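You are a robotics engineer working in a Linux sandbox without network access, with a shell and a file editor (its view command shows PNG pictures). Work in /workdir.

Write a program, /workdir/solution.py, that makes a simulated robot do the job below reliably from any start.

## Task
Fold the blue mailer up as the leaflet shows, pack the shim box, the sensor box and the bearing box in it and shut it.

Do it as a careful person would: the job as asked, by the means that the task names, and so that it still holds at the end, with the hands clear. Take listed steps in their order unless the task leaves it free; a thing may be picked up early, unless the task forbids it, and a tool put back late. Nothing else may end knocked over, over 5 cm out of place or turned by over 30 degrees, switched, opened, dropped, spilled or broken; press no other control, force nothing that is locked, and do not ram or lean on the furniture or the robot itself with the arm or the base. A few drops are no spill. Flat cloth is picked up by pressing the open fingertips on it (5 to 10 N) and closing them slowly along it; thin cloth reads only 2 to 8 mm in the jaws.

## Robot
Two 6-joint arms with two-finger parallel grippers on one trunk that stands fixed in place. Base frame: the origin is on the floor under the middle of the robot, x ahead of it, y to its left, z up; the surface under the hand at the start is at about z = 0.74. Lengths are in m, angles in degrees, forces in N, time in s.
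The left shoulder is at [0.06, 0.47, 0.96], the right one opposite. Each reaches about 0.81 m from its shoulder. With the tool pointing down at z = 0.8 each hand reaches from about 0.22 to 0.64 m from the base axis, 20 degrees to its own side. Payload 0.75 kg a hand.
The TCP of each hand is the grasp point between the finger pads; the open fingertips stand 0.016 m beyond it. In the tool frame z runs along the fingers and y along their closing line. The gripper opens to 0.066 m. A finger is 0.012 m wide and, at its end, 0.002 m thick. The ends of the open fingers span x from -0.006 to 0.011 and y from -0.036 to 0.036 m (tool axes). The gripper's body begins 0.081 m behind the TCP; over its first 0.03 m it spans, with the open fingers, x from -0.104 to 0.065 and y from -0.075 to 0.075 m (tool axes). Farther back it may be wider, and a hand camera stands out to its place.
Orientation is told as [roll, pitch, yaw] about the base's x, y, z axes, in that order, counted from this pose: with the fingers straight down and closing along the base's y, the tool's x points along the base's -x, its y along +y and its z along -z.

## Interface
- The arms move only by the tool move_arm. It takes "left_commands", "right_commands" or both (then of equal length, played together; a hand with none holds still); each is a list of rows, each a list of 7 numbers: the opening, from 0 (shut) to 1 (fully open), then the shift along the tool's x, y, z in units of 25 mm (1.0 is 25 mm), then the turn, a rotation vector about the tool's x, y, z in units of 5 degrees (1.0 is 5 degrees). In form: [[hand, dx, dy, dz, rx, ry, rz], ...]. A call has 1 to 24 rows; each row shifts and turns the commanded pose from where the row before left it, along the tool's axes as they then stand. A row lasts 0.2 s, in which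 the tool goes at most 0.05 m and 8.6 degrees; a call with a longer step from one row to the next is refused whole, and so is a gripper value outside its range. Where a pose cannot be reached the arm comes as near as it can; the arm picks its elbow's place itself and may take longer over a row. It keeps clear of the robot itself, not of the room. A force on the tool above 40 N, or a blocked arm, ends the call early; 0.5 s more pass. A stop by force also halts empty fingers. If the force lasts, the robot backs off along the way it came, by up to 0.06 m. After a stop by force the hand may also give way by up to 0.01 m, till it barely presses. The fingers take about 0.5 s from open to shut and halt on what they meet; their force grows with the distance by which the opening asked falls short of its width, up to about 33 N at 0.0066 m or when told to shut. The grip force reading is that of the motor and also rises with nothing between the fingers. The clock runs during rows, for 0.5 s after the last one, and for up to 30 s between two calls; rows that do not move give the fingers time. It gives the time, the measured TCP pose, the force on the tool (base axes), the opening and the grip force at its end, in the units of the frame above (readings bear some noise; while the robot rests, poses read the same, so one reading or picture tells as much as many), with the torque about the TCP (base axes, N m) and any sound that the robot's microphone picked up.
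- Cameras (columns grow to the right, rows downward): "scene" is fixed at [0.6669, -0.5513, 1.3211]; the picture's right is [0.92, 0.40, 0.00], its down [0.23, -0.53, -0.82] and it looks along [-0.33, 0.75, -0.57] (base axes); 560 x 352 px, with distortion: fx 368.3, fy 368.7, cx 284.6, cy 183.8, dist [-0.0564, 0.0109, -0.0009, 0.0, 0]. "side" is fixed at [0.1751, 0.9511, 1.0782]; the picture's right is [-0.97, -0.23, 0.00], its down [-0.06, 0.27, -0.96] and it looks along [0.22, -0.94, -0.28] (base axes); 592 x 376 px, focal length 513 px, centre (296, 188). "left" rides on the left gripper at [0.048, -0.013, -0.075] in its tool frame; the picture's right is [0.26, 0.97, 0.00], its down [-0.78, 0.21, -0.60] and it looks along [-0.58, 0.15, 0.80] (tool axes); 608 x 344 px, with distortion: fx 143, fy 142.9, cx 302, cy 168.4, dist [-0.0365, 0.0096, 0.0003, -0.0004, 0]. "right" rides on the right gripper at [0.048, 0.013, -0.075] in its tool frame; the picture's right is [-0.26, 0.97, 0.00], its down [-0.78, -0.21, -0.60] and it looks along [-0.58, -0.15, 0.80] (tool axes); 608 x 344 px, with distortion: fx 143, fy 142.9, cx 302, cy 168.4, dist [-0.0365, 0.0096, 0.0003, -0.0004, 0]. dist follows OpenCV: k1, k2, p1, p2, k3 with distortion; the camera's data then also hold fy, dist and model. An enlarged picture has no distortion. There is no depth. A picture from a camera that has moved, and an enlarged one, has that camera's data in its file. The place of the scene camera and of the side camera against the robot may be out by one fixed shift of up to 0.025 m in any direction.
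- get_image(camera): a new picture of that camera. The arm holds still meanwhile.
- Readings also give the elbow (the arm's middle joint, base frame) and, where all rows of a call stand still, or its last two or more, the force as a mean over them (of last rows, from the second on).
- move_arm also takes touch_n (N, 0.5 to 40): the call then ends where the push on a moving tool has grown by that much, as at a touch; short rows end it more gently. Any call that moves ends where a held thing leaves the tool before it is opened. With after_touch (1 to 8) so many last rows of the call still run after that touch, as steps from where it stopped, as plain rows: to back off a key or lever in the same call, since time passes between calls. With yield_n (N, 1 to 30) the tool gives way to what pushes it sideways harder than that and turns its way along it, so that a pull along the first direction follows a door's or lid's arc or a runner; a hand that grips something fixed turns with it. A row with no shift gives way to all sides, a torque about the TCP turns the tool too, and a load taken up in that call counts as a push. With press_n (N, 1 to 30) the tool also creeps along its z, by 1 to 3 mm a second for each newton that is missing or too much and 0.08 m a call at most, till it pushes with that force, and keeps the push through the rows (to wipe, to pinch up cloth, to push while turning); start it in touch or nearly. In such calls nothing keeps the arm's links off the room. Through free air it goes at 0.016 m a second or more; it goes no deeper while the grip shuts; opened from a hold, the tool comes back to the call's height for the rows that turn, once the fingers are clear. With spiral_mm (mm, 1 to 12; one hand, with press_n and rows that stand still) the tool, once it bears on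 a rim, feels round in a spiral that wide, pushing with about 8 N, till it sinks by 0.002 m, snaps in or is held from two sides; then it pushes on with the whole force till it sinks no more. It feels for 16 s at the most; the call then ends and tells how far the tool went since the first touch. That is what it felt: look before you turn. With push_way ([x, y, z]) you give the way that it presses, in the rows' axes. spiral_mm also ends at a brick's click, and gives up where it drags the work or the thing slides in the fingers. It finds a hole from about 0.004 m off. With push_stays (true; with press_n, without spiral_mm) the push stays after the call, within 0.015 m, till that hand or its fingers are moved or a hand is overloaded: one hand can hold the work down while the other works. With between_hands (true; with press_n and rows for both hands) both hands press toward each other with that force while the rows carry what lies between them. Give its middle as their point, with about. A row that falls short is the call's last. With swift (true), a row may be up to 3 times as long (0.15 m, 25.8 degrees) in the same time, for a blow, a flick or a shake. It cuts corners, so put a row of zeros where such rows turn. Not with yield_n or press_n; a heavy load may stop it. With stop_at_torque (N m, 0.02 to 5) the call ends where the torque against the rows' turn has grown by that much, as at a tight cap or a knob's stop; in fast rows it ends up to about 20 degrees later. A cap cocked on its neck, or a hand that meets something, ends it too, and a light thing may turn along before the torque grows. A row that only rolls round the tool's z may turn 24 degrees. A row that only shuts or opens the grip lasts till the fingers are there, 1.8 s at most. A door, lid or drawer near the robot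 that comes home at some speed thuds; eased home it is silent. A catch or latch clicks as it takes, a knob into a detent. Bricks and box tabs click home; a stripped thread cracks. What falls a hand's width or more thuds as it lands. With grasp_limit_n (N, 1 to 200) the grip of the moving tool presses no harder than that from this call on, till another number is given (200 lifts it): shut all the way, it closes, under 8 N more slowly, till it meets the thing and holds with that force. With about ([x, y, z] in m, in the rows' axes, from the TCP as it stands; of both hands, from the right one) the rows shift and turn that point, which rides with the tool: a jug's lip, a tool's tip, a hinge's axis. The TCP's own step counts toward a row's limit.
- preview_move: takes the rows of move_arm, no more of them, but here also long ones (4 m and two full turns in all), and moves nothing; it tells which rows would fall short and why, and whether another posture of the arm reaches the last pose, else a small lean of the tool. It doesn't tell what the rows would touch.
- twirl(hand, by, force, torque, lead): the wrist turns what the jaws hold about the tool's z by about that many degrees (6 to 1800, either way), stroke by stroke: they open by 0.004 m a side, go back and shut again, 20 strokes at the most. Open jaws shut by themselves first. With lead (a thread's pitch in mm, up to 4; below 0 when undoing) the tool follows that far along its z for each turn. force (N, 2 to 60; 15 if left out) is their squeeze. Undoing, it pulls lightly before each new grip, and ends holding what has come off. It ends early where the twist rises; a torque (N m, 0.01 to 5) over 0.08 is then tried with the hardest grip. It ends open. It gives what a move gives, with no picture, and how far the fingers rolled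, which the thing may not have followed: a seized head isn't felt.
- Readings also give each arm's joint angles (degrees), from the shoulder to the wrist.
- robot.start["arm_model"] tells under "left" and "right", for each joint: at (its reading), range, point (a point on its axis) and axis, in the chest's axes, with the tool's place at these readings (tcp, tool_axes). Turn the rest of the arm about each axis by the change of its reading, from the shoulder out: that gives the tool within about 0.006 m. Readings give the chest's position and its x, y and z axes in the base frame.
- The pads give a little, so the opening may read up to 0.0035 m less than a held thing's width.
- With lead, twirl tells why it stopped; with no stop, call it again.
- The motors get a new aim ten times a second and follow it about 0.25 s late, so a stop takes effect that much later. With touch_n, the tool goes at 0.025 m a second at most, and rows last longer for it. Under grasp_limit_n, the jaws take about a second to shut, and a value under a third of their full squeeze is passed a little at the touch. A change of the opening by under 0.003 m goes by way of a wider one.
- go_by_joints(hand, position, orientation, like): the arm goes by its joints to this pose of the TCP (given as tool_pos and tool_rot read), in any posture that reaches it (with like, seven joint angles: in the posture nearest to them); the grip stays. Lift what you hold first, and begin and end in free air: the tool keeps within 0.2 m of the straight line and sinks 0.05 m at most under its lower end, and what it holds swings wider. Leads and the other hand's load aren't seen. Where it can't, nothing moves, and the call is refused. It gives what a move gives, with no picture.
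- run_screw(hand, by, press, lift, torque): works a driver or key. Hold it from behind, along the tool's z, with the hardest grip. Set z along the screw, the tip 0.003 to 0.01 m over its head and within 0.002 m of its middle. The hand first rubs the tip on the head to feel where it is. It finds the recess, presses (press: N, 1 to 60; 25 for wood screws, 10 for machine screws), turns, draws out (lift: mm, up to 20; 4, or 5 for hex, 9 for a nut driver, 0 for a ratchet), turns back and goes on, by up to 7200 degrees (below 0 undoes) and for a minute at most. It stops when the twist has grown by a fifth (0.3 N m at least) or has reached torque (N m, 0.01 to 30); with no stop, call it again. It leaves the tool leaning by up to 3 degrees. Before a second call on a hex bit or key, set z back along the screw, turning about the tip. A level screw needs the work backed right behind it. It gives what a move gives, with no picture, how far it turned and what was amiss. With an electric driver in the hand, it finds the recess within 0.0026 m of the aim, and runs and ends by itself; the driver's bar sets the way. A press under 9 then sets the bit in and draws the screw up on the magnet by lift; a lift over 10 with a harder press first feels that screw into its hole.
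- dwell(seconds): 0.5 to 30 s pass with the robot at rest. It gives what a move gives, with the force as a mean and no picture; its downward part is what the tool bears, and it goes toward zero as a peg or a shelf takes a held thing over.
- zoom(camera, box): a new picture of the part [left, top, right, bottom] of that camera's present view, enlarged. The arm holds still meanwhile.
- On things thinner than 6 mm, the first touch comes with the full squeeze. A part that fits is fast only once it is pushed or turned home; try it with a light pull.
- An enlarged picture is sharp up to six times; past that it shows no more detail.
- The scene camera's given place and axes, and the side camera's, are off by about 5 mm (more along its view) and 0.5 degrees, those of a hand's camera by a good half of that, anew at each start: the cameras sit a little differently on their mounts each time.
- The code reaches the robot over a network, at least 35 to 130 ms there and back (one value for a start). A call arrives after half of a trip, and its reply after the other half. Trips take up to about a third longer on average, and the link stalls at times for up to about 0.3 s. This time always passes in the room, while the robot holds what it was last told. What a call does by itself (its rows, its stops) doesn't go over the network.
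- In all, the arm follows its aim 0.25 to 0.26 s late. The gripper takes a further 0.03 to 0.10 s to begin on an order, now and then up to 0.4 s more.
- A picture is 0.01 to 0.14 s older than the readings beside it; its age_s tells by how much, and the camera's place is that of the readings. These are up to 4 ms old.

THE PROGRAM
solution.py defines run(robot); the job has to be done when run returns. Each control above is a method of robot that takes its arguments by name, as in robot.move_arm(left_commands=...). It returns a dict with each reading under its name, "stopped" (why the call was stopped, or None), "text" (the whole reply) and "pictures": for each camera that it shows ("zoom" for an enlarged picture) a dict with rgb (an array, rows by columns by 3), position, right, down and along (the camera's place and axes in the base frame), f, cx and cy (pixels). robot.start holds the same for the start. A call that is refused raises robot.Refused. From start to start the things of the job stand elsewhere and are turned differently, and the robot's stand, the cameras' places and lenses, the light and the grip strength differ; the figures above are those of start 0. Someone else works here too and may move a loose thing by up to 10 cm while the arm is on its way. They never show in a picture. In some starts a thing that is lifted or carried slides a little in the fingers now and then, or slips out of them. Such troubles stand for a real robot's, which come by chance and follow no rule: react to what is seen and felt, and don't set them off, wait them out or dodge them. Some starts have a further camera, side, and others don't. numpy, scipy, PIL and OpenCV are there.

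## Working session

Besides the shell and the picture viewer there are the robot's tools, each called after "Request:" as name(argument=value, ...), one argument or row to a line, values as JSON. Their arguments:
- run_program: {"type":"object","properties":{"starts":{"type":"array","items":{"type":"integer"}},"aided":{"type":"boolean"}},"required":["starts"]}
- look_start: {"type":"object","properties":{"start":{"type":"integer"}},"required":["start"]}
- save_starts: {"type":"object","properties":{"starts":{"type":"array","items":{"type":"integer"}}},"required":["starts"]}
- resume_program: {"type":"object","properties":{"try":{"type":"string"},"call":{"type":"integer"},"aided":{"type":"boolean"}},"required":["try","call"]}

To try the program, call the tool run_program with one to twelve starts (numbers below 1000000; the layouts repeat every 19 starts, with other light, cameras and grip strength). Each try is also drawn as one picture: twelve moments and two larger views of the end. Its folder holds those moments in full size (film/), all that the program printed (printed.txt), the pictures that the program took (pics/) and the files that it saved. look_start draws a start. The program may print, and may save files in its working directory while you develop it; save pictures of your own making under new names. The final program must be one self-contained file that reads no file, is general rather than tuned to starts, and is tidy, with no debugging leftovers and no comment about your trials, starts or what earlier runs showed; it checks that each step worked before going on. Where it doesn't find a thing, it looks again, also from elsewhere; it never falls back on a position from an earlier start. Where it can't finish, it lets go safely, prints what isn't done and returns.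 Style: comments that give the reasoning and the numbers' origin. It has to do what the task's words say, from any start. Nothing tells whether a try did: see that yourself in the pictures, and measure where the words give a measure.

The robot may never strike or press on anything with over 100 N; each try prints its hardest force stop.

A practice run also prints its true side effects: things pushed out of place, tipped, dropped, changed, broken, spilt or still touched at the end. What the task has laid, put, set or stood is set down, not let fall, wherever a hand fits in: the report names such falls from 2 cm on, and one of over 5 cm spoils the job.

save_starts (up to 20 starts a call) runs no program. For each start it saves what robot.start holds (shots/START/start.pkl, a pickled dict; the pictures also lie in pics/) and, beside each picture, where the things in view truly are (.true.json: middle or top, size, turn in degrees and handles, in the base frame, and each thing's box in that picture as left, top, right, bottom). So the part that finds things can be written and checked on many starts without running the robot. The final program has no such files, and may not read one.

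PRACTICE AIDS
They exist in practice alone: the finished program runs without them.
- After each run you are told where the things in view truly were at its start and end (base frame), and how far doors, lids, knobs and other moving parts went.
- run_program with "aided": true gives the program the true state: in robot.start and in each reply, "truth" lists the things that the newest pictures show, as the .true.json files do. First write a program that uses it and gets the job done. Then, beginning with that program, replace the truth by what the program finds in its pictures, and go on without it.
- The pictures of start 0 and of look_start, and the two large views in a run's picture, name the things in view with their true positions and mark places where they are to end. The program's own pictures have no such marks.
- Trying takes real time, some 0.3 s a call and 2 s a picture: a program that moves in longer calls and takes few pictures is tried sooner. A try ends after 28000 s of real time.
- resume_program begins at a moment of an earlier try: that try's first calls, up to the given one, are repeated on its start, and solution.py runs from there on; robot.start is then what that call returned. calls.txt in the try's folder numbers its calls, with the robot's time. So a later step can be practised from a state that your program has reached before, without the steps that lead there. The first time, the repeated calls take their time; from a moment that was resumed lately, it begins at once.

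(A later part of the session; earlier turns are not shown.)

Request:
run_program(
  starts=[19,20,22,23,24,25,26,27,28,29,30,31],
  aided=true,
)

```text
start 19: the program ran to its end; ended at 574 s after 351 calls; force stops 3, the hardest at 41 N; side effects: none; picture: runs/076_start19/film.png
truly, at the start (base frame, m): blue mailer middle [0.278, 0.151, 0.741], turned -111.0 degrees; shim box middle [0.313, 0.445, 0.748], turned -25.0 degrees; blue mailer inside top [0.282, 0.15, 0.743], turned -111.0 degrees; sensor box middle [0.457, 0.401, 0.748], turned 153.0 degrees; bearing box middle [0.5, -0.195, 0.748], turned -167.0 degrees; blue mailer right back ear middle [0.323, 0.011, 0.741], turned to 0.0 degrees (shut 90.0, open 0.0); blue mailer right outer wall middle [0.232, 0.03, 0.741], turned to -0.0 degrees (shut 90.0, open 0.0); blue mailer right wall top middle [0.218, -0.008, 0.741], turned to 0.0 degrees (shut 90.0, open 0.0); blue mailer right inner wall middle [0.204, -0.044, 0.741], turned to 0.0 degrees (shut 90.0, open 0.0); blue mailer back wall middle [0.365, 0.118, 0.741], turned to -0.0 degrees (shut 90.0, open 0.0); blue mailer right lid wing middle [0.411, -0.016, 0.741], turned to 0.0 degrees (shut 90.0, open 0.0); blue mailer right front ear middle [0.151, 0.076, 0.741], turned to -0.0 degrees (shut 90.0, open 0.0); blue mailer lid middle [0.45, 0.086, 0.741], turned to -0.0 degrees (shut 90.0, open 0.0); blue mailer front wall middle [0.191, 0.184, 0.741], turned to -0.0 degrees (shut 90.0, open 0.0); blue mailer left back ear middle [0.405, 0.226, 0.741], turned to 0.0 degrees (shut 90.0, open 0.0); blue mailer left outer wall middle [0.324, 0.273, 0.741], turned to -0.0 degrees (shut 90.0, open 0.0)
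truly, at the end (base frame, m): blue mailer middle [0.435, -0.057, 0.741], turned -66.0 degrees; shim box middle [0.313, 0.445, 0.748], turned -25.0 degrees; blue mailer inside top [0.439, -0.055, 0.743], turned -66.0 degrees; sensor box middle [0.467, 0.44, 0.748], turned 180.0 degrees; bearing box middle [0.527, -0.36, 0.748], turned 179.0 degrees; blue mailer left front ear middle [0.331, 0.022, 0.776], turned to -10.6 degrees (shut 90.0, open 0.0); blue mailer right front ear middle [0.422, -0.187, 0.776], turned to -18.9 degrees (shut 90.0, open 0.0); blue mailer left inner wall middle [0.349, 0.134, 0.742], turned to -0.0 degrees (shut 90.0, open 0.0); blue mailer right lid wing middle [0.565, -0.117, 0.862], turned to 1.3 degrees (shut 90.0, open 0.0); blue mailer right inner wall middle [0.521, -0.247, 0.742], turned to 0.2 degrees (shut 90.0, open 0.0); blue mailer left wall top middle [0.365, 0.098, 0.742], turned to 0.6 degrees (shut 90.0, open 0.0); blue mailer left lid wing middle [0.476, 0.082, 0.862], turned to 0.1 degrees (shut 90.0, open 0.0); blue mailer right wall top middle [0.505, -0.211, 0.742], turned to 0.3 degrees (shut 90.0, open 0.0); blue mailer left outer wall middle [0.381, 0.062, 0.742], turned to 0.0 degrees (shut 90.0, open 0.0); blue mailer right outer wall middle [0.489, -0.175, 0.742], turned to 0.0 degrees (shut 90.0, open 0.0); blue mailer left back ear middle [0.45, 0.076, 0.775], turned to -13.6 degrees (shut 90.0, open 0.0)
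truly, parts that move: blue mailer right back ear turns from 90 (shut) to 0 (open) degrees: 0 at the start, -21.8 to 0 on the way, -21.7 at the end; blue mailer right outer wall turns from 90 (shut) to 0 (open) degrees: -0 at the start, -0 to 0.5 on the way, 0 at the end; blue mailer right wall top turns from 90 (shut) to 0 (open) degrees: 0 at the start, 0 to 0.3 on the way, 0.3 at the end; blue mailer right inner wall turns from 90 (shut) to 0 (open) degrees: 0 at the start, 0 to 0.2 on the way, 0.2 at the end; blue mailer back wall turns from 90 (shut) to 0 (open) degrees: -0 at the start, -0 to 150.4 on the way, 79.7 at the end; blue mailer right lid wing turns from 90 (shut) to 0 (open) degrees: 0 at the start, 0 to 1.3 on the way, 1.3 at the end; blue mailer right front ear turns from 90 (shut) to 0 (open) degrees: -0 at the start, -37.2 to 0.8 on the way, -18.9 at the end; blue mailer lid turns from 90 (shut) to 0 (open) degrees: -0 at the start, -35.8 to -0 on the way, -16.5 at the end
On the way to the right ears in: the bearing box is not in the jaws
On the way to the right ears in: the bearing box is not in the jaws
On the way to the right ears in: a move was stopped: out of reach

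start 20: the program ran to its end; ended at 996 s after 552 calls; force stops 2, the hardest at 45 N; side effects: spares carton was pushed out of place; picture: runs/076_start20/film.png
truly, at the start (base frame, m): blue mailer middle [0.298, -0.024, 0.741], turned -61.0 degrees; shim box middle [0.337, 0.45, 0.748], turned 135.0 degrees; blue mailer inside top [0.301, -0.022, 0.743], turned -61.0 degrees; sensor box middle [0.496, 0.313, 0.748], turned 99.0 degrees; bearing box middle [0.226, -0.379, 0.748], turned 143.0 degrees; blue mailer left lid wing middle [0.407, 0.16, 0.741], turned to 0.0 degrees (shut 90.0, open 0.0); blue mailer left back ear middle [0.323, 0.121, 0.741], turned to 0.0 degrees (shut 90.0, open 0.0); blue mailer back wall middle [0.379, 0.021, 0.741], turned to -0.0 degrees (shut 90.0, open 0.0); blue mailer right outer wall middle [0.36, -0.138, 0.741], turned to -0.0 degrees (shut 90.0, open 0.0); blue mailer right back ear middle [0.433, -0.081, 0.741], turned to 0.0 degrees (shut 90.0, open 0.0); blue mailer right wall top middle [0.379, -0.173, 0.741], turned to 0.0 degrees (shut 90.0, open 0.0); blue mailer front wall middle [0.216, -0.068, 0.741], turned to -0.0 degrees (shut 90.0, open 0.0); blue mailer right front ear middle [0.272, -0.169, 0.741], turned to -0.0 degrees (shut 90.0, open 0.0); blue mailer left wall top middle [0.216, 0.125, 0.741], turned to 0.0 degrees (shut 90.0, open 0.0); blue mailer left inner wall middle [0.198, 0.16, 0.741], turned to 0.0 degrees (shut 90.0, open 0.0); blue mailer left outer wall middle [0.235, 0.09, 0.741], turned to -0.0 degrees (shut 90.0, open 0.0)
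truly, at the end (base frame, m): blue mailer middle [0.416, 0.002, 0.741], turned -90.0 degrees; shim box middle [0.419, 0.002, 0.751], turned 0.0 degrees; blue mailer inside top [0.42, 0.002, 0.743], turned -90.0 degrees; sensor box middle [0.408, 0.001, 0.767], turned -89.0 degrees; bearing box middle [0.406, 0.003, 0.784], turned 0.0 degrees; blue mailer left wall top middle [0.417, 0.092, 0.815], turned to 80.2 degrees (shut 90.0, open 0.0); blue mailer right wall top middle [0.415, -0.088, 0.815], turned to 80.5 degrees (shut 90.0, open 0.0); blue mailer left front ear middle [0.381, 0.092, 0.779], turned to 89.8 degrees (shut 90.0, open 0.0); blue mailer left outer wall middle [0.417, 0.096, 0.778], turned to 89.7 degrees (shut 90.0, open 0.0); blue mailer left inner wall middle [0.417, 0.088, 0.78], turned to 99.1 degrees (shut 90.0, open 0.0); blue mailer right front ear middle [0.38, -0.088, 0.779], turned to 89.9 degrees (shut 90.0, open 0.0); blue mailer right outer wall middle [0.415, -0.091, 0.778], turned to 89.7 degrees (shut 90.0, open 0.0); blue mailer left lid wing middle [0.42, 0.079, 0.786], turned to 101.4 degrees (shut 90.0, open 0.0); blue mailer right inner wall middle [0.415, -0.084, 0.78], turned to 98.9 degrees (shut 90.0, open 0.0); blue mailer right lid wing middle [0.418, -0.074, 0.786], turned to 102.0 degrees (shut 90.0, open 0.0); blue mailer left back ear middle [0.448, 0.092, 0.777], turned to 89.6 degrees (shut 90.0, open 0.0)
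truly, parts that move: blue mailer left lid wing turns from 90 (shut) to 0 (open) degrees: 0 at the start, 0 to 172 on the way, 101.4 at the end; blue mailer left back ear turns from 90 (shut) to 0 (open) degrees: 0 at the start, -34.5 to 172 on the way, 89.6 at the end; blue mailer back wall turns from 90 (shut) to 0 (open) degrees: -0 at the start, -0 to 150.2 on the way, 90.2 at the end; blue mailer right outer wall turns from 90 (shut) to 0 (open) degrees: -0 at the start, -0.1 to 91.6 on the way, 89.7 at the end; blue mailer right back ear turns from 90 (shut) to 0 (open) degrees: 0 at the start, -22 to 172 on the way, 89.6 at the end; blue mailer right wall top turns from 90 (shut) to 0 (open) degrees: 0 at the start, 0 to 93.2 on the way, 80.5 at the end; blue mailer front wall turns from 90 (shut) to 0 (open) degrees: -0 at the start, -0 to 148.1 on the way, 82.9 at the end; blue mailer right front ear turns from 90 (shut) to 0 (open) degrees: -0 at the start, -31.9 to 172 on the way, 89.9 at the end
On the way to the sensor box packed: a move was stopped: stopped in row 2 (left hand): the force on the tool passed its limit at 45 N (the readings are from after the stop)

start 22: the program ran to its end; ended at 1134 s after 585 calls; force stops 0; side effects: none; picture: runs/076_start22/film.png
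truly, at the start (base frame, m): blue mailer middle [0.298, 0.039, 0.741], turned -104.0 degrees; shim box middle [0.271, 0.462, 0.748], turned -147.0 degrees; blue mailer inside top [0.301, 0.038, 0.743], turned -104.0 degrees; sensor box middle [0.504, 0.224, 0.748], turned -7.0 degrees; bearing box middle [0.38, -0.288, 0.748], turned 25.0 degrees; blue mailer left inner wall middle [0.349, 0.242, 0.741], turned to 0.0 degrees (shut 90.0, open 0.0); blue mailer left wall top middle [0.339, 0.204, 0.741], turned to 0.0 degrees (shut 90.0, open 0.0); blue mailer left outer wall middle [0.329, 0.165, 0.741], turned to -0.0 degrees (shut 90.0, open 0.0); blue mailer right outer wall middle [0.266, -0.087, 0.741], turned to -0.0 degrees (shut 90.0, open 0.0); blue mailer left back ear middle [0.415, 0.128, 0.741], turned to 0.0 degrees (shut 90.0, open 0.0); blue mailer right wall top middle [0.256, -0.126, 0.741], turned to 0.0 degrees (shut 90.0, open 0.0); blue mailer right back ear middle [0.358, -0.095, 0.741], turned to 0.0 degrees (shut 90.0, open 0.0); blue mailer left front ear middle [0.237, 0.173, 0.741], turned to -0.0 degrees (shut 90.0, open 0.0); blue mailer right front ear middle [0.18, -0.05, 0.741], turned to -0.0 degrees (shut 90.0, open 0.0); blue mailer back wall middle [0.388, 0.016, 0.741], turned to -0.0 degrees (shut 90.0, open 0.0); blue mailer right inner wall middle [0.246, -0.164, 0.741], turned to 0.0 degrees (shut 90.0, open 0.0)
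truly, at the end (base frame, m): blue mailer middle [0.407, 0.0, 0.741], turned -99.0 degrees; shim box middle [0.412, -0.002, 0.751], turned -8.0 degrees; blue mailer inside top [0.411, 0.0, 0.743], turned -99.0 degrees; sensor box middle [0.399, 0.004, 0.767], turned 82.0 degrees; bearing box middle [0.399, 0.004, 0.784], turned 172.0 degrees; blue mailer left wall top middle [0.421, 0.089, 0.815], turned to 81.5 degrees (shut 90.0, open 0.0); blue mailer right wall top middle [0.393, -0.089, 0.815], turned to 80.8 degrees (shut 90.0, open 0.0); blue mailer left front ear middle [0.386, 0.095, 0.779], turned to 89.9 degrees (shut 90.0, open 0.0); blue mailer left outer wall middle [0.422, 0.093, 0.778], turned to 89.7 degrees (shut 90.0, open 0.0); blue mailer left inner wall middle [0.421, 0.086, 0.78], turned to 97.9 degrees (shut 90.0, open 0.0); blue mailer right front ear middle [0.358, -0.083, 0.779], turned to 89.9 degrees (shut 90.0, open 0.0); blue mailer left lid wing middle [0.425, 0.075, 0.786], turned to 102.1 degrees (shut 90.0, open 0.0); blue mailer right outer wall middle [0.392, -0.092, 0.778], turned to 89.7 degrees (shut 90.0, open 0.0); blue mailer right inner wall middle [0.394, -0.085, 0.78], turned to 98.6 degrees (shut 90.0, open 0.0); blue mailer left back ear middle [0.453, 0.084, 0.777], turned to 89.6 degrees (shut 90.0, open 0.0); blue mailer right lid wing middle [0.401, -0.076, 0.786], turned to 102.4 degrees (shut 90.0, open 0.0)
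truly, parts that move: blue mailer left inner wall turns from 90 (shut) to 0 (open) degrees: 0 at the start, 0 to 106.7 on the way, 97.9 at the end; blue mailer left wall top turns from 90 (shut) to 0 (open) degrees: 0 at the start, 0 to 91.1 on the way, 81.5 at the end; blue mailer left outer wall turns from 90 (shut) to 0 (open) degrees: -0 at the start, -2.8 to 91.5 on the way, 89.7 at the end; blue mailer right outer wall turns from 90 (shut) to 0 (open) degrees: -0 at the start, -0 to 91.4 on the way, 89.7 at the end; blue mailer left back ear turns from 90 (shut) to 0 (open) degrees: 0 at the start, -35.4 to 172 on the way, 89.6 at the end; blue mailer right wall top turns from 90 (shut) to 0 (open) degrees: 0 at the start, -0.1 to 87.4 on the way, 80.8 at the end; blue mailer right back ear turns from 90 (shut) to 0 (open) degrees: 0 at the start, -22 to 172 on the way, 89.5 at the end; blue mailer left front ear turns from 90 (shut) to 0 (open) degrees: -0 at the start, -27.8 to 172 on the way, 89.9 at the end
On the way to the blank at the work place: the sensor box has slipped out of the jaws
On the way to the sensor box packed: the sensor box is not in the jaws

start 23: the program ran to its end; ended at 1071 s after 592 calls; force stops 4, the hardest at 40 N; side effects: none; picture: runs/076_start23/film.png
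truly, at the start (base frame, m): blue mailer middle [0.326, 0.052, 0.741], turned -102.0 degrees; shim box middle [0.288, 0.431, 0.748], turned 56.0 degrees; blue mailer inside top [0.33, 0.052, 0.743], turned -102.0 degrees; sensor box middle [0.512, 0.355, 0.748], turned 133.0 degrees; bearing box middle [0.477, -0.179, 0.748], turned 53.0 degrees; blue mailer left inner wall middle [0.368, 0.257, 0.741], turned to 0.0 degrees (shut 90.0, open 0.0); blue mailer left wall top middle [0.36, 0.219, 0.741], turned to 0.0 degrees (shut 90.0, open 0.0); blue mailer right outer wall middle [0.3, -0.075, 0.741], turned to -0.0 degrees (shut 90.0, open 0.0); blue mailer left outer wall middle [0.352, 0.18, 0.741], turned to -0.0 degrees (shut 90.0, open 0.0); blue mailer right front ear middle [0.213, -0.042, 0.741], turned to -0.0 degrees (shut 90.0, open 0.0); blue mailer right wall top middle [0.291, -0.114, 0.741], turned to 0.0 degrees (shut 90.0, open 0.0); blue mailer front wall middle [0.235, 0.071, 0.741], turned to -0.0 degrees (shut 90.0, open 0.0); blue mailer right back ear middle [0.392, -0.079, 0.741], turned to 0.0 degrees (shut 90.0, open 0.0); blue mailer left front ear middle [0.259, 0.184, 0.741], turned to -0.0 degrees (shut 90.0, open 0.0); blue mailer left back ear middle [0.439, 0.147, 0.741], turned to 0.0 degrees (shut 90.0, open 0.0); blue mailer right inner wall middle [0.283, -0.152, 0.741], turned to 0.0 degrees (shut 90.0, open 0.0)
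truly, at the end (base frame, m): blue mailer middle [0.354, 0.035, 0.741], turned -94.0 degrees; shim box middle [0.361, 0.034, 0.751], turned 177.0 degrees; blue mailer inside top [0.358, 0.035, 0.743], turned -94.0 degrees; sensor box middle [0.345, 0.04, 0.767], turned -92.0 degrees; bearing box middle [0.341, 0.027, 0.784], turned 177.0 degrees; blue mailer left lid wing middle [0.425, 0.14, 0.869], turned to 1.3 degrees (shut 90.0, open 0.0); blue mailer right lid wing middle [0.411, -0.078, 0.869], turned to 1.4 degrees (shut 90.0, open 0.0); blue mailer left wall top middle [0.36, 0.125, 0.815], turned to 80.0 degrees (shut 90.0, open 0.0); blue mailer right wall top middle [0.348, -0.055, 0.815], turned to 79.9 degrees (shut 90.0, open 0.0); blue mailer left front ear middle [0.324, 0.127, 0.779], turned to 89.7 degrees (shut 90.0, open 0.0); blue mailer right front ear middle [0.312, -0.052, 0.779], turned to 89.7 degrees (shut 90.0, open 0.0); blue mailer left outer wall middle [0.36, 0.128, 0.778], turned to 89.7 degrees (shut 90.0, open 0.0); blue mailer right outer wall middle [0.348, -0.058, 0.778], turned to 89.7 degrees (shut 90.0, open 0.0); blue mailer left inner wall middle [0.36, 0.121, 0.78], turned to 99.4 degrees (shut 90.0, open 0.0); blue mailer right inner wall middle [0.348, -0.051, 0.78], turned to 99.4 degrees (shut 90.0, open 0.0); blue mailer left back ear middle [0.394, 0.123, 0.779], turned to 89.5 degrees (shut 90.0, open 0.0)
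truly, parts that move: blue mailer left inner wall turns from 90 (shut) to 0 (open) degrees: 0 at the start, -0.1 to 110.8 on the way, 99.4 at the end; blue mailer left wall top turns from 90 (shut) to 0 (open) degrees: 0 at the start, 0 to 92.2 on the way, 80 at the end; blue mailer right outer wall turns from 90 (shut) to 0 (open) degrees: -0 at the start, -0.1 to 91.5 on the way, 89.7 at the end; blue mailer left outer wall turns from 90 (shut) to 0 (open) degrees: -0 at the start, -2.1 to 91.5 on the way, 89.7 at the end; blue mailer right front ear turns from 90 (shut) to 0 (open) degrees: -0 at the start, -12.4 to 172 on the way, 89.7 at the end; blue mailer right wall top turns from 90 (shut) to 0 (open) degrees: 0 at the start, -0.2 to 91.9 on the way, 79.9 at the end; blue mailer front wall turns from 90 (shut) to 0 (open) degrees: -0 at the start, -0 to 141.1 on the way, 82.8 at the end; blue mailer right back ear turns from 90 (shut) to 0 (open) degrees: 0 at the start, -21.7 to 172 on the way, 89.5 at the end
On the way to the blank at the work place: the bearing box is not in the jaws
On the way to the right wall latched: a move was stopped: stopped in row 4 (right hand): the force on the tool passed its limit at 40 N (the readings are from after the stop)
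On the way to the lid shut: the mailer cannot be made out

start 24: the program ran to its end; ended at 316 s after 199 calls; force stops 0; side effects: none; picture: runs/076_start24/film.png
truly, at the start (base frame, m): blue mailer middle [0.325, -0.038, 0.741], turned -90.0 degrees; shim box middle [0.286, 0.31, 0.748], turned -30.0 degrees; blue mailer inside top [0.329, -0.038, 0.743], turned -90.0 degrees; sensor box middle [0.487, 0.288, 0.748], turned -142.0 degrees; bearing box middle [0.262, -0.357, 0.748], turned -35.0 degrees; blue mailer front wall middle [0.233, -0.039, 0.741], turned to -0.0 degrees (shut 90.0, open 0.0); blue mailer right front ear middle [0.235, -0.154, 0.741], turned to -0.0 degrees (shut 90.0, open 0.0); blue mailer right outer wall middle [0.326, -0.168, 0.741], turned to -0.0 degrees (shut 90.0, open 0.0); blue mailer left front ear middle [0.233, 0.076, 0.741], turned to -0.0 degrees (shut 90.0, open 0.0); blue mailer left outer wall middle [0.324, 0.092, 0.741], turned to -0.0 degrees (shut 90.0, open 0.0); blue mailer left wall top middle [0.324, 0.132, 0.741], turned to 0.0 degrees (shut 90.0, open 0.0); blue mailer right wall top middle [0.327, -0.208, 0.741], turned to 0.0 degrees (shut 90.0, open 0.0); blue mailer left inner wall middle [0.324, 0.171, 0.741], turned to 0.0 degrees (shut 90.0, open 0.0); blue mailer back wall middle [0.418, -0.037, 0.741], turned to -0.0 degrees (shut 90.0, open 0.0); blue mailer right back ear middle [0.418, -0.152, 0.741], turned to 0.0 degrees (shut 90.0, open 0.0); blue mailer right inner wall middle [0.327, -0.247, 0.741], turned to 0.0 degrees (shut 90.0, open 0.0)
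truly, at the end (base frame, m): blue mailer middle [0.349, 0.001, 0.742], turned -59.0 degrees; shim box middle [0.29, 0.376, 0.748], turned -1.0 degrees; blue mailer inside top [0.353, 0.004, 0.743], turned -59.0 degrees; sensor box middle [0.562, 0.373, 0.748], turned 179.0 degrees; bearing box middle [0.249, -0.384, 0.748], turned -1.0 degrees; blue mailer left inner wall middle [0.241, 0.18, 0.742], turned to -0.0 degrees (shut 90.0, open 0.0); blue mailer right inner wall middle [0.458, -0.177, 0.742], turned to -0.0 degrees (shut 90.0, open 0.0); blue mailer right wall top middle [0.437, -0.144, 0.742], turned to 0.8 degrees (shut 90.0, open 0.0); blue mailer left wall top middle [0.261, 0.147, 0.742], turned to 0.8 degrees (shut 90.0, open 0.0); blue mailer right outer wall middle [0.417, -0.11, 0.742], turned to 0.0 degrees (shut 90.0, open 0.0); blue mailer left outer wall middle [0.282, 0.113, 0.742], turned to -0.0 degrees (shut 90.0, open 0.0); blue mailer right lid wing middle [0.502, -0.033, 0.856], turned to 0.0 degrees (shut 90.0, open 0.0); blue mailer left lid wing middle [0.388, 0.153, 0.856], turned to 1.4 degrees (shut 90.0, open 0.0); blue mailer left back ear middle [0.348, 0.135, 0.775], turned to 9.7 degrees (shut 90.0, open 0.0); blue mailer right front ear middle [0.331, -0.145, 0.742], turned to 1.3 degrees (shut 90.0, open 0.0); blue mailer right back ear middle [0.471, -0.059, 0.773], turned to -0.4 degrees (shut 90.0, open 0.0)
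truly, parts that move: blue mailer front wall turns from 90 (shut) to 0 (open) degrees: -0 at the start, -0 to 0.1 on the way, 0.1 at the end; blue mailer right front ear turns from 90 (shut) to 0 (open) degrees: -0 at the start, -0 to 1.4 on the way, 1.3 at the end; blue mailer right outer wall turns from 90 (shut) to 0 (open) degrees: -0 at the start, -0.1 to 0.9 on the way, 0 at the end; blue mailer left front ear turns from 90 (shut) to 0 (open) degrees: -0 at the start, -0 to -0 on the way, 0 at the end; blue mailer left outer wall turns from 90 (shut) to 0 (open) degrees: -0 at the start, -2.4 to -0 on the way, -0 at the end; blue mailer left wall top turns from 90 (shut) to 0 (open) degrees: 0 at the start, 0 to 2.3 on the way, 0.8 at the end; blue mailer right wall top turns from 90 (shut) to 0 (open) degrees: 0 at the start, 0 to 0.8 on the way, 0.8 at the end; blue mailer left inner wall turns from 90 (shut) to 0 (open) degrees: 0 at the start, 0 to 0 on the way, -0 at the end
On the way to the back wall upright: a move was stopped: out of reach
On the way to the back wall upright: a move was stopped: out of reach

start 25: the program ran to its end; ended at 640 s after 409 calls; force stops 1, the hardest at 40 N; side effects: none; picture: runs/076_start25/film.png
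truly, at the start (base frame, m): blue mailer middle [0.28, 0.01, 0.741], turned -52.0 degrees; shim box middle [0.302, 0.397, 0.748], turned -137.0 degrees; blue mailer inside top [0.283, 0.012, 0.743], turned -52.0 degrees; sensor box middle [0.461, 0.358, 0.748], turned -9.0 degrees; bearing box middle [0.351, -0.33, 0.748], turned -135.0 degrees; blue mailer tuck flap middle [0.493, 0.178, 0.741], turned to -0.0 degrees (shut 90.0, open 0.0); blue mailer left lid wing middle [0.357, 0.209, 0.741], turned to 0.0 degrees (shut 90.0, open 0.0); blue mailer lid middle [0.425, 0.124, 0.741], turned to -0.0 degrees (shut 90.0, open 0.0); blue mailer front wall middle [0.207, -0.048, 0.741], turned to -0.0 degrees (shut 90.0, open 0.0); taped carton middle [0.74, 0.434, 0.86], turned -94.0 degrees; blue mailer right outer wall middle [0.36, -0.092, 0.741], turned to -0.0 degrees (shut 90.0, open 0.0); blue mailer right front ear middle [0.279, -0.137, 0.741], turned to -0.0 degrees (shut 90.0, open 0.0); blue mailer back wall middle [0.353, 0.067, 0.741], turned to -0.0 degrees (shut 90.0, open 0.0); blue mailer right wall top middle [0.385, -0.124, 0.741], turned to 0.0 degrees (shut 90.0, open 0.0); blue mailer right back ear middle [0.423, -0.024, 0.741], turned to 0.0 degrees (shut 90.0, open 0.0); blue mailer left back ear middle [0.28, 0.157, 0.741], turned to 0.0 degrees (shut 90.0, open 0.0)
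truly, at the end (base frame, m): blue mailer middle [0.444, -0.06, 0.741], turned -70.0 degrees; shim box middle [0.288, 0.401, 0.748], turned 180.0 degrees; blue mailer inside top [0.448, -0.058, 0.743], turned -70.0 degrees; sensor box middle [0.516, 0.515, 0.748], turned 0.0 degrees; bearing box middle [0.318, -0.378, 0.748], turned -180.0 degrees; blue mailer right lid wing middle [0.568, -0.131, 0.862], turned to 1.3 degrees (shut 90.0, open 0.0); blue mailer right front ear middle [0.421, -0.189, 0.776], turned to -14.7 degrees (shut 90.0, open 0.0); blue mailer right inner wall middle [0.514, -0.257, 0.742], turned to 0.2 degrees (shut 90.0, open 0.0); blue mailer right wall top middle [0.501, -0.22, 0.742], turned to 0.3 degrees (shut 90.0, open 0.0); blue mailer right back ear middle [0.55, -0.142, 0.774], turned to -22.1 degrees (shut 90.0, open 0.0); blue mailer right outer wall middle [0.487, -0.182, 0.741], turned to -0.0 degrees (shut 90.0, open 0.0); blue mailer tuck flap middle [0.57, -0.015, 0.941], turned to -0.7 degrees (shut 90.0, open 0.0); blue mailer lid middle [0.533, -0.028, 0.863], turned to -16.1 degrees (shut 90.0, open 0.0); blue mailer front wall middle [0.389, -0.079, 0.778], turned to 87.2 degrees (shut 90.0, open 0.0); blue mailer back wall middle [0.503, -0.039, 0.778], turned to 79.6 degrees (shut 90.0, open 0.0); blue mailer left inner wall middle [0.374, 0.137, 0.742], turned to 0.0 degrees (shut 90.0, open 0.0)
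truly, parts that move: blue mailer tuck flap turns from 90 (shut) to 0 (open) degrees: -0 at the start, -0.7 to 0.1 on the way, -0.7 at the end; blue mailer left lid wing turns from 90 (shut) to 0 (open) degrees: 0 at the start, 0 to 0.2 on the way, 0.2 at the end; blue mailer lid turns from 90 (shut) to 0 (open) degrees: -0 at the start, -34.9 to 0.8 on the way, -16.1 at the end; blue mailer front wall turns from 90 (shut) to 0 (open) degrees: -0 at the start, -0 to 148.2 on the way, 87.2 at the end; blue mailer right outer wall turns from 90 (shut) to 0 (open) degrees: -0 at the start, -0 to 1.2 on the way, -0 at the end; blue mailer right front ear turns from 90 (shut) to 0 (open) degrees: -0 at the start, -32 to 0.9 on the way, -14.7 at the end; blue mailer back wall turns from 90 (shut) to 0 (open) degrees: -0 at the start, -0 to 150.5 on the way, 79.6 at the end; blue mailer right wall top turns from 90 (shut) to 0 (open) degrees: 0 at the start, 0 to 0.4 on the way, 0.3 at the end
On the way to the right ears in: the sensor box is not in the jaws
On the way to the right ears in: the left hand cannot reach [412. -44. 874.]

start 26: the program ran to its end; ended at 607 s after 355 calls; force stops 2, the hardest at 43 N; side effects: spares carton was pushed out of place; picture: runs/076_start26/film.png
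truly, at the start (base frame, m): blue mailer middle [0.264, 0.054, 0.741], turned -97.0 degrees; shim box middle [0.346, 0.429, 0.748], turned 47.0 degrees; blue mailer inside top [0.268, 0.053, 0.743], turned -97.0 degrees; sensor box middle [0.46, 0.252, 0.748], turned -44.0 degrees; bearing box middle [0.443, -0.397, 0.748], turned -105.0 degrees; blue mailer right outer wall middle [0.247, -0.075, 0.741], turned to -0.0 degrees (shut 90.0, open 0.0); blue mailer right back ear middle [0.34, -0.072, 0.741], turned to 0.0 degrees (shut 90.0, open 0.0); blue mailer right wall top middle [0.242, -0.115, 0.741], turned to 0.0 degrees (shut 90.0, open 0.0); blue mailer left wall top middle [0.286, 0.222, 0.741], turned to 0.0 degrees (shut 90.0, open 0.0); blue mailer left inner wall middle [0.291, 0.261, 0.741], turned to 0.0 degrees (shut 90.0, open 0.0); blue mailer right inner wall middle [0.237, -0.154, 0.741], turned to 0.0 degrees (shut 90.0, open 0.0); blue mailer left outer wall middle [0.281, 0.183, 0.741], turned to -0.0 degrees (shut 90.0, open 0.0); blue mailer left back ear middle [0.37, 0.156, 0.741], turned to 0.0 degrees (shut 90.0, open 0.0); blue mailer right front ear middle [0.158, -0.049, 0.741], turned to -0.0 degrees (shut 90.0, open 0.0); blue mailer back wall middle [0.356, 0.042, 0.741], turned to -0.0 degrees (shut 90.0, open 0.0); blue mailer right lid wing middle [0.432, -0.078, 0.741], turned to 0.0 degrees (shut 90.0, open 0.0)
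truly, at the end (base frame, m): blue mailer middle [0.437, 0.001, 0.742], turned -113.0 degrees; shim box middle [0.346, 0.442, 0.748], turned 0.0 degrees; blue mailer inside top [0.441, 0.0, 0.743], turned -113.0 degrees; sensor box middle [0.558, 0.378, 0.748], turned -1.0 degrees; bearing box middle [0.442, -0.434, 0.748], turned -180.0 degrees; blue mailer left front ear middle [0.418, 0.133, 0.775], turned to -12.0 degrees (shut 90.0, open 0.0); blue mailer left inner wall middle [0.519, 0.194, 0.742], turned to -0.1 degrees (shut 90.0, open 0.0); blue mailer left wall top middle [0.503, 0.158, 0.742], turned to 0.4 degrees (shut 90.0, open 0.0); blue mailer left outer wall middle [0.488, 0.121, 0.742], turned to 0.0 degrees (shut 90.0, open 0.0); blue mailer right front ear middle [0.329, -0.077, 0.775], turned to -14.5 degrees (shut 90.0, open 0.0); blue mailer right inner wall middle [0.356, -0.192, 0.742], turned to 0.2 degrees (shut 90.0, open 0.0); blue mailer right wall top middle [0.372, -0.156, 0.742], turned to 0.2 degrees (shut 90.0, open 0.0); blue mailer left lid wing middle [0.575, 0.062, 0.859], turned to 0.1 degrees (shut 90.0, open 0.0); blue mailer right lid wing middle [0.489, -0.139, 0.859], turned to 1.2 degrees (shut 90.0, open 0.0); blue mailer left back ear middle [0.548, 0.079, 0.774], turned to -15.0 degrees (shut 90.0, open 0.0); blue mailer right outer wall middle [0.387, -0.119, 0.742], turned to -0.0 degrees (shut 90.0, open 0.0)
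truly, parts that move: blue mailer right outer wall turns from 90 (shut) to 0 (open) degrees: -0 at the start, -0 to 0.9 on the way, -0 at the end; blue mailer right back ear turns from 90 (shut) to 0 (open) degrees: 0 at the start, -22.4 to 0.1 on the way, -22.2 at the end; blue mailer right wall top turns from 90 (shut) to 0 (open) degrees: 0 at the start, 0 to 0.2 on the way, 0.2 at the end; blue mailer left wall top turns from 90 (shut) to 0 (open) degrees: 0 at the start, 0 to 1.2 on the way, 0.4 at the end; blue mailer left inner wall turns from 90 (shut) to 0 (open) degrees: 0 at the start, -0.1 to 0 on the way, -0.1 at the end; blue mailer right inner wall turns from 90 (shut) to 0 (open) degrees: 0 at the start, 0 to 0.2 on the way, 0.2 at the end; blue mailer left outer wall turns from 90 (shut) to 0 (open) degrees: -0 at the start, -1.3 to 0.5 on the way, 0 at the end; blue mailer left back ear turns from 90 (shut) to 0 (open) degrees: 0 at the start, -35.8 to 29 on the way, -15 at the end
On the way to the right ears in: a move was stopped: out of reach
On the way to the right ears in: a move was stopped: out of reach
On the way to the right ears in: a move was stopped: out of reach

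start 27: the program ran to its end; ended at 1008 s after 580 calls; force stops 9, the hardest at 40 N; side effects: none; picture: runs/076_start27/film.png
truly, at the start (base frame, m): blue mailer middle [0.263, 0.025, 0.741], turned -97.0 degrees; shim box middle [0.214, 0.327, 0.748], turned -70.0 degrees; blue mailer inside top [0.267, 0.025, 0.743], turned -97.0 degrees; sensor box middle [0.433, 0.343, 0.748], turned -59.0 degrees; bearing box middle [0.274, -0.344, 0.748], turned -130.0 degrees; blue mailer right back ear middle [0.341, -0.1, 0.741], turned to 0.0 degrees (shut 90.0, open 0.0); blue mailer back wall middle [0.356, 0.015, 0.741], turned to -0.0 degrees (shut 90.0, open 0.0); blue mailer right lid wing middle [0.434, -0.104, 0.741], turned to 0.0 degrees (shut 90.0, open 0.0); blue mailer right outer wall middle [0.249, -0.104, 0.741], turned to -0.0 degrees (shut 90.0, open 0.0); blue mailer right wall top middle [0.244, -0.143, 0.741], turned to 0.0 degrees (shut 90.0, open 0.0); blue mailer lid middle [0.447, 0.004, 0.741], turned to -0.0 degrees (shut 90.0, open 0.0); blue mailer right inner wall middle [0.24, -0.182, 0.741], turned to 0.0 degrees (shut 90.0, open 0.0); blue mailer right front ear middle [0.159, -0.079, 0.741], turned to -0.0 degrees (shut 90.0, open 0.0); blue mailer tuck flap middle [0.534, -0.006, 0.741], turned to -0.0 degrees (shut 90.0, open 0.0); blue mailer left back ear middle [0.367, 0.129, 0.741], turned to 0.0 degrees (shut 90.0, open 0.0); blue mailer front wall middle [0.171, 0.036, 0.741], turned to -0.0 degrees (shut 90.0, open 0.0)
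truly, at the end (base frame, m): blue mailer middle [0.448, 0.029, 0.742], turned -93.0 degrees; shim box middle [0.258, 0.379, 0.748], turned 1.0 degrees; blue mailer inside top [0.452, 0.029, 0.744], turned -93.0 degrees; sensor box middle [0.439, 0.438, 0.748], turned 1.0 degrees; bearing box middle [0.285, -0.381, 0.748], turned -180.0 degrees; blue mailer left wall top middle [0.454, 0.119, 0.816], turned to 81.4 degrees (shut 90.0, open 0.0); blue mailer right wall top middle [0.443, -0.11, 0.804], turned to 30.7 degrees (shut 90.0, open 0.0); blue mailer right inner wall middle [0.445, -0.079, 0.825], turned to 66.2 degrees (shut 90.0, open 0.0); blue mailer left front ear middle [0.376, 0.146, 0.772], turned to -18.3 degrees (shut 90.0, open 0.0); blue mailer left lid wing middle [0.536, 0.134, 0.865], turned to 0.9 degrees (shut 90.0, open 0.0); blue mailer left outer wall middle [0.453, 0.122, 0.779], turned to 89.6 degrees (shut 90.0, open 0.0); blue mailer left inner wall middle [0.453, 0.115, 0.78], turned to 98.0 degrees (shut 90.0, open 0.0); blue mailer right lid wing middle [0.526, -0.084, 0.865], turned to 1.0 degrees (shut 90.0, open 0.0); blue mailer left back ear middle [0.487, 0.117, 0.779], turned to 89.5 degrees (shut 90.0, open 0.0); blue mailer right outer wall middle [0.444, -0.087, 0.771], turned to 52.2 degrees (shut 90.0, open 0.0); blue mailer right front ear middle [0.397, -0.055, 0.785], turned to 97.8 degrees (shut 90.0, open 0.0)
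truly, parts that move: blue mailer right back ear turns from 90 (shut) to 0 (open) degrees: 0 at the start, -22.1 to 172 on the way, 102.8 at the end; blue mailer back wall turns from 90 (shut) to 0 (open) degrees: -0 at the start, -0 to 150.3 on the way, 85.9 at the end; blue mailer right lid wing turns from 90 (shut) to 0 (open) degrees: 0 at the start, 0 to 1.6 on the way, 1 at the end; blue mailer right outer wall turns from 90 (shut) to 0 (open) degrees: -0 at the start, -0 to 91.8 on the way, 52.2 at the end; blue mailer right wall top turns from 90 (shut) to 0 (open) degrees: 0 at the start, -1 to 66.7 on the way, 30.7 at the end; blue mailer lid turns from 90 (shut) to 0 (open) degrees: -0 at the start, -35.4 to 0.6 on the way, -16.4 at the end; blue mailer right inner wall turns from 90 (shut) to 0 (open) degrees: 0 at the start, -0.1 to 116 on the way, 66.2 at the end; blue mailer right front ear turns from 90 (shut) to 0 (open) degrees: -0 at the start, -37.9 to 172 on the way, 97.8 at the end
On the way to the right wall latched: a move was stopped: stopped in row 7 (right hand): the force on the tool passed its limit at 40 N (the readings are from after the stop)
On the way to the right wall latched: a move was stopped: stopped in row 6 (right hand): the force on the tool passed its limit at 40 N (the readings are from after the stop)

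start 28: the program ran to its end; ended at 299 s after 212 calls; force stops 2, the hardest at 40 N; side effects: none; picture: runs/076_start28/film.png
truly, at the start (base frame, m): blue mailer middle [0.295, 0.095, 0.741], turned -102.0 degrees; shim box middle [0.322, 0.478, 0.748], turned -82.0 degrees; blue mailer inside top [0.299, 0.094, 0.743], turned -102.0 degrees; sensor box middle [0.51, 0.31, 0.748], turned 103.0 degrees; bearing box middle [0.255, -0.241, 0.748], turned 24.0 degrees; blue mailer right back ear middle [0.361, -0.037, 0.741], turned to 0.0 degrees (shut 90.0, open 0.0); blue mailer back wall middle [0.386, 0.075, 0.741], turned to -0.0 degrees (shut 90.0, open 0.0); blue mailer right outer wall middle [0.269, -0.033, 0.741], turned to -0.0 degrees (shut 90.0, open 0.0); blue mailer right lid wing middle [0.453, -0.05, 0.741], turned to 0.0 degrees (shut 90.0, open 0.0); blue mailer right wall top middle [0.26, -0.072, 0.741], turned to 0.0 degrees (shut 90.0, open 0.0); blue mailer lid middle [0.476, 0.057, 0.741], turned to -0.0 degrees (shut 90.0, open 0.0); blue mailer right inner wall middle [0.252, -0.11, 0.741], turned to 0.0 degrees (shut 90.0, open 0.0); blue mailer right front ear middle [0.182, 0.001, 0.741], turned to -0.0 degrees (shut 90.0, open 0.0); blue mailer front wall middle [0.205, 0.114, 0.741], turned to -0.0 degrees (shut 90.0, open 0.0); blue mailer left inner wall middle [0.338, 0.299, 0.741], turned to 0.0 degrees (shut 90.0, open 0.0); blue mailer left back ear middle [0.409, 0.189, 0.741], turned to 0.0 degrees (shut 90.0, open 0.0)
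truly, at the end (base frame, m): blue mailer middle [0.379, 0.01, 0.741], turned -105.0 degrees; shim box middle [0.322, 0.478, 0.748], turned -82.0 degrees; blue mailer inside top [0.383, 0.009, 0.743], turned -105.0 degrees; sensor box middle [0.556, 0.384, 0.748], turned -179.0 degrees; bearing box middle [0.269, -0.378, 0.748], turned 1.0 degrees; blue mailer right inner wall middle [0.325, -0.192, 0.742], turned to 0.0 degrees (shut 90.0, open 0.0); blue mailer right wall top middle [0.335, -0.154, 0.742], turned to -0.0 degrees (shut 90.0, open 0.0); blue mailer left inner wall middle [0.434, 0.212, 0.742], turned to -0.0 degrees (shut 90.0, open 0.0); blue mailer left wall top middle [0.423, 0.174, 0.742], turned to 0.2 degrees (shut 90.0, open 0.0); blue mailer right outer wall middle [0.345, -0.116, 0.742], turned to 0.0 degrees (shut 90.0, open 0.0); blue mailer left outer wall middle [0.413, 0.136, 0.742], turned to 0.0 degrees (shut 90.0, open 0.0); blue mailer right front ear middle [0.261, -0.077, 0.742], turned to 0.3 degrees (shut 90.0, open 0.0); blue mailer left front ear middle [0.321, 0.145, 0.742], turned to 0.2 degrees (shut 90.0, open 0.0); blue mailer right back ear middle [0.438, -0.125, 0.742], turned to 0.3 degrees (shut 90.0, open 0.0); blue mailer left back ear middle [0.497, 0.094, 0.754], turned to 30.4 degrees (shut 90.0, open 0.0); blue mailer front wall middle [0.29, 0.034, 0.742], turned to 0.2 degrees (shut 90.0, open 0.0)
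truly, parts that move: blue mailer right back ear turns from 90 (shut) to 0 (open) degrees: 0 at the start, -0.1 to 0.3 on the way, 0.3 at the end; blue mailer back wall turns from 90 (shut) to 0 (open) degrees: -0 at the start, -0 to 6.1 on the way, 0.1 at the end; blue mailer right outer wall turns from 90 (shut) to 0 (open) degrees: -0 at the start, -0 to 0.2 on the way, 0 at the end; blue mailer right lid wing turns from 90 (shut) to 0 (open) degrees: 0 at the start, 0 to 0.2 on the way, 0.2 at the end; blue mailer right wall top turns from 90 (shut) to 0 (open) degrees: 0 at the start, 0 to 0 on the way, -0 at the end; blue mailer lid turns from 90 (shut) to 0 (open) degrees: -0 at the start, -0.3 to 0.1 on the way, -0.3 at the end; blue mailer right inner wall turns from 90 (shut) to 0 (open) degrees: 0 at the start, 0 to 0 on the way, 0 at the end; blue mailer right front ear turns from 90 (shut) to 0 (open) degrees: -0 at the start, -0 to 0.3 on the way, 0.3 at the end
On the way to the back wall raised: the ear of the back wall would not lift
On the way to the back wall raised: a move was stopped: out of reach

start 29: the program ran to its end; ended at 583 s after 339 calls; force stops 3, the hardest at 40 N; side effects: none; picture: runs/076_start29/film.png
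truly, at the start (base frame, m): blue mailer middle [0.262, -0.091, 0.741], turned -84.0 degrees; shim box middle [0.484, 0.121, 0.748], turned 169.0 degrees; blue mailer inside top [0.266, -0.09, 0.743], turned -84.0 degrees; sensor box middle [0.269, 0.253, 0.748], turned 75.0 degrees; bearing box middle [0.501, -0.428, 0.748], turned 77.0 degrees; blue mailer right back ear middle [0.366, -0.195, 0.741], turned to 0.0 degrees (shut 90.0, open 0.0); blue mailer right lid wing middle [0.457, -0.179, 0.741], turned to 0.0 degrees (shut 90.0, open 0.0); blue mailer right outer wall middle [0.276, -0.22, 0.741], turned to -0.0 degrees (shut 90.0, open 0.0); blue mailer back wall middle [0.355, -0.08, 0.741], turned to -0.0 degrees (shut 90.0, open 0.0); blue mailer right wall top middle [0.28, -0.259, 0.741], turned to 0.0 degrees (shut 90.0, open 0.0); blue mailer right inner wall middle [0.285, -0.298, 0.741], turned to 0.0 degrees (shut 90.0, open 0.0); blue mailer lid middle [0.445, -0.07, 0.741], turned to -0.0 degrees (shut 90.0, open 0.0); blue mailer right front ear middle [0.183, -0.215, 0.741], turned to -0.0 degrees (shut 90.0, open 0.0); blue mailer left back ear middle [0.34, 0.034, 0.741], turned to 0.0 degrees (shut 90.0, open 0.0); blue mailer tuck flap middle [0.532, -0.061, 0.741], turned to -0.0 degrees (shut 90.0, open 0.0); blue mailer left inner wall middle [0.239, 0.117, 0.741], turned to 0.0 degrees (shut 90.0, open 0.0)
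truly, at the end (base frame, m): blue mailer middle [0.451, -0.006, 0.741], turned -104.0 degrees; shim box middle [0.562, 0.374, 0.748], turned 180.0 degrees; blue mailer inside top [0.455, -0.007, 0.743], turned -104.0 degrees; sensor box middle [0.264, 0.376, 0.748], turned 0.0 degrees; bearing box middle [0.496, -0.443, 0.748], turned 1.0 degrees; blue mailer right front ear middle [0.36, -0.101, 0.776], turned to -17.0 degrees (shut 90.0, open 0.0); blue mailer right lid wing middle [0.521, -0.136, 0.861], turned to 1.2 degrees (shut 90.0, open 0.0); blue mailer front wall middle [0.395, 0.008, 0.778], turned to 87.4 degrees (shut 90.0, open 0.0); blue mailer lid middle [0.548, -0.03, 0.861], turned to -15.5 degrees (shut 90.0, open 0.0); blue mailer right back ear middle [0.495, -0.134, 0.774], turned to -20.4 degrees (shut 90.0, open 0.0); blue mailer right outer wall middle [0.42, -0.133, 0.742], turned to 0.0 degrees (shut 90.0, open 0.0); blue mailer back wall middle [0.514, -0.022, 0.777], turned to 76.9 degrees (shut 90.0, open 0.0); blue mailer right wall top middle [0.41, -0.171, 0.742], turned to 0.1 degrees (shut 90.0, open 0.0); blue mailer tuck flap middle [0.588, -0.041, 0.938], turned to 0.0 degrees (shut 90.0, open 0.0); blue mailer right inner wall middle [0.401, -0.209, 0.742], turned to -0.1 degrees (shut 90.0, open 0.0); blue mailer left front ear middle [0.424, 0.119, 0.777], turned to 3.7 degrees (shut 90.0, open 0.0)
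truly, parts that move: blue mailer right back ear turns from 90 (shut) to 0 (open) degrees: 0 at the start, -20.7 to 0.1 on the way, -20.4 at the end; blue mailer right lid wing turns from 90 (shut) to 0 (open) degrees: 0 at the start, 0 to 3.1 on the way, 1.2 at the end; blue mailer right outer wall turns from 90 (shut) to 0 (open) degrees: -0 at the start, -0.1 to 0.9 on the way, 0 at the end; blue mailer back wall turns from 90 (shut) to 0 (open) degrees: -0 at the start, -0 to 149.8 on the way, 76.9 at the end; blue mailer right wall top turns from 90 (shut) to 0 (open) degrees: 0 at the start, 0 to 0.7 on the way, 0.1 at the end; blue mailer right inner wall turns from 90 (shut) to 0 (open) degrees: 0 at the start, -0.1 to 0 on the way, -0.1 at the end; blue mailer lid turns from 90 (shut) to 0 (open) degrees: -0 at the start, -33.7 to -0 on the way, -15.5 at the end; blue mailer right front ear turns from 90 (shut) to 0 (open) degrees: -0 at the start, -34.3 to 1.2 on the way, -17 at the end
On the way to the left ears in: the left hand cannot reach [615. 155. 856.]

start 30: the program ran to its end; ended at 778 s after 419 calls; force stops 5, the hardest at 40 N; side effects: none; picture: runs/076_start30/film.png
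truly, at the start (base frame, m): blue mailer middle [0.292, 0.05, 0.741], turned -93.0 degrees; shim box middle [0.455, 0.315, 0.748], turned -59.0 degrees; blue mailer inside top [0.296, 0.05, 0.743], turned -93.0 degrees; sensor box middle [0.325, 0.497, 0.748], turned 96.0 degrees; bearing box middle [0.261, -0.254, 0.748], turned -100.0 degrees; blue mailer right outer wall middle [0.285, -0.08, 0.741], turned to -0.0 degrees (shut 90.0, open 0.0); blue mailer front wall middle [0.2, 0.056, 0.741], turned to -0.0 degrees (shut 90.0, open 0.0); blue mailer back wall middle [0.385, 0.045, 0.741], turned to -0.0 degrees (shut 90.0, open 0.0); blue mailer right front ear middle [0.194, -0.059, 0.741], turned to -0.0 degrees (shut 90.0, open 0.0); blue mailer right back ear middle [0.377, -0.07, 0.741], turned to 0.0 degrees (shut 90.0, open 0.0); blue mailer right wall top middle [0.282, -0.119, 0.741], turned to 0.0 degrees (shut 90.0, open 0.0); blue mailer right inner wall middle [0.28, -0.158, 0.741], turned to 0.0 degrees (shut 90.0, open 0.0); blue mailer left outer wall middle [0.3, 0.18, 0.741], turned to -0.0 degrees (shut 90.0, open 0.0); blue mailer left front ear middle [0.207, 0.171, 0.741], turned to -0.0 degrees (shut 90.0, open 0.0); blue mailer left back ear middle [0.39, 0.16, 0.741], turned to 0.0 degrees (shut 90.0, open 0.0); blue mailer lid middle [0.476, 0.04, 0.741], turned to -0.0 degrees (shut 90.0, open 0.0)
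truly, at the end (base frame, m): blue mailer middle [0.429, -0.009, 0.741], turned -90.0 degrees; shim box middle [0.449, 0.437, 0.748], turned 0.0 degrees; blue mailer inside top [0.433, -0.008, 0.743], turned -90.0 degrees; sensor box middle [0.325, 0.497, 0.748], turned 96.0 degrees; bearing box middle [0.257, -0.381, 0.748], turned 180.0 degrees; blue mailer left wall top middle [0.428, 0.127, 0.803], turned to 63.2 degrees (shut 90.0, open 0.0); blue mailer left inner wall middle [0.428, 0.098, 0.829], turned to 23.0 degrees (shut 90.0, open 0.0); blue mailer right lid wing middle [0.51, -0.117, 0.866], turned to 1.1 degrees (shut 90.0, open 0.0); blue mailer left lid wing middle [0.508, 0.101, 0.866], turned to 1.0 degrees (shut 90.0, open 0.0); blue mailer right inner wall middle [0.43, -0.218, 0.742], turned to -0.1 degrees (shut 90.0, open 0.0); blue mailer right front ear middle [0.384, -0.093, 0.783], turned to 102.1 degrees (shut 90.0, open 0.0); blue mailer left front ear middle [0.354, 0.106, 0.772], turned to -12.4 degrees (shut 90.0, open 0.0); blue mailer right wall top middle [0.43, -0.178, 0.742], turned to 0.1 degrees (shut 90.0, open 0.0); blue mailer left outer wall middle [0.428, 0.107, 0.771], turned to 53.5 degrees (shut 90.0, open 0.0); blue mailer right outer wall middle [0.43, -0.139, 0.742], turned to 0.3 degrees (shut 90.0, open 0.0); blue mailer right back ear middle [0.464, -0.093, 0.778], turned to 101.5 degrees (shut 90.0, open 0.0)
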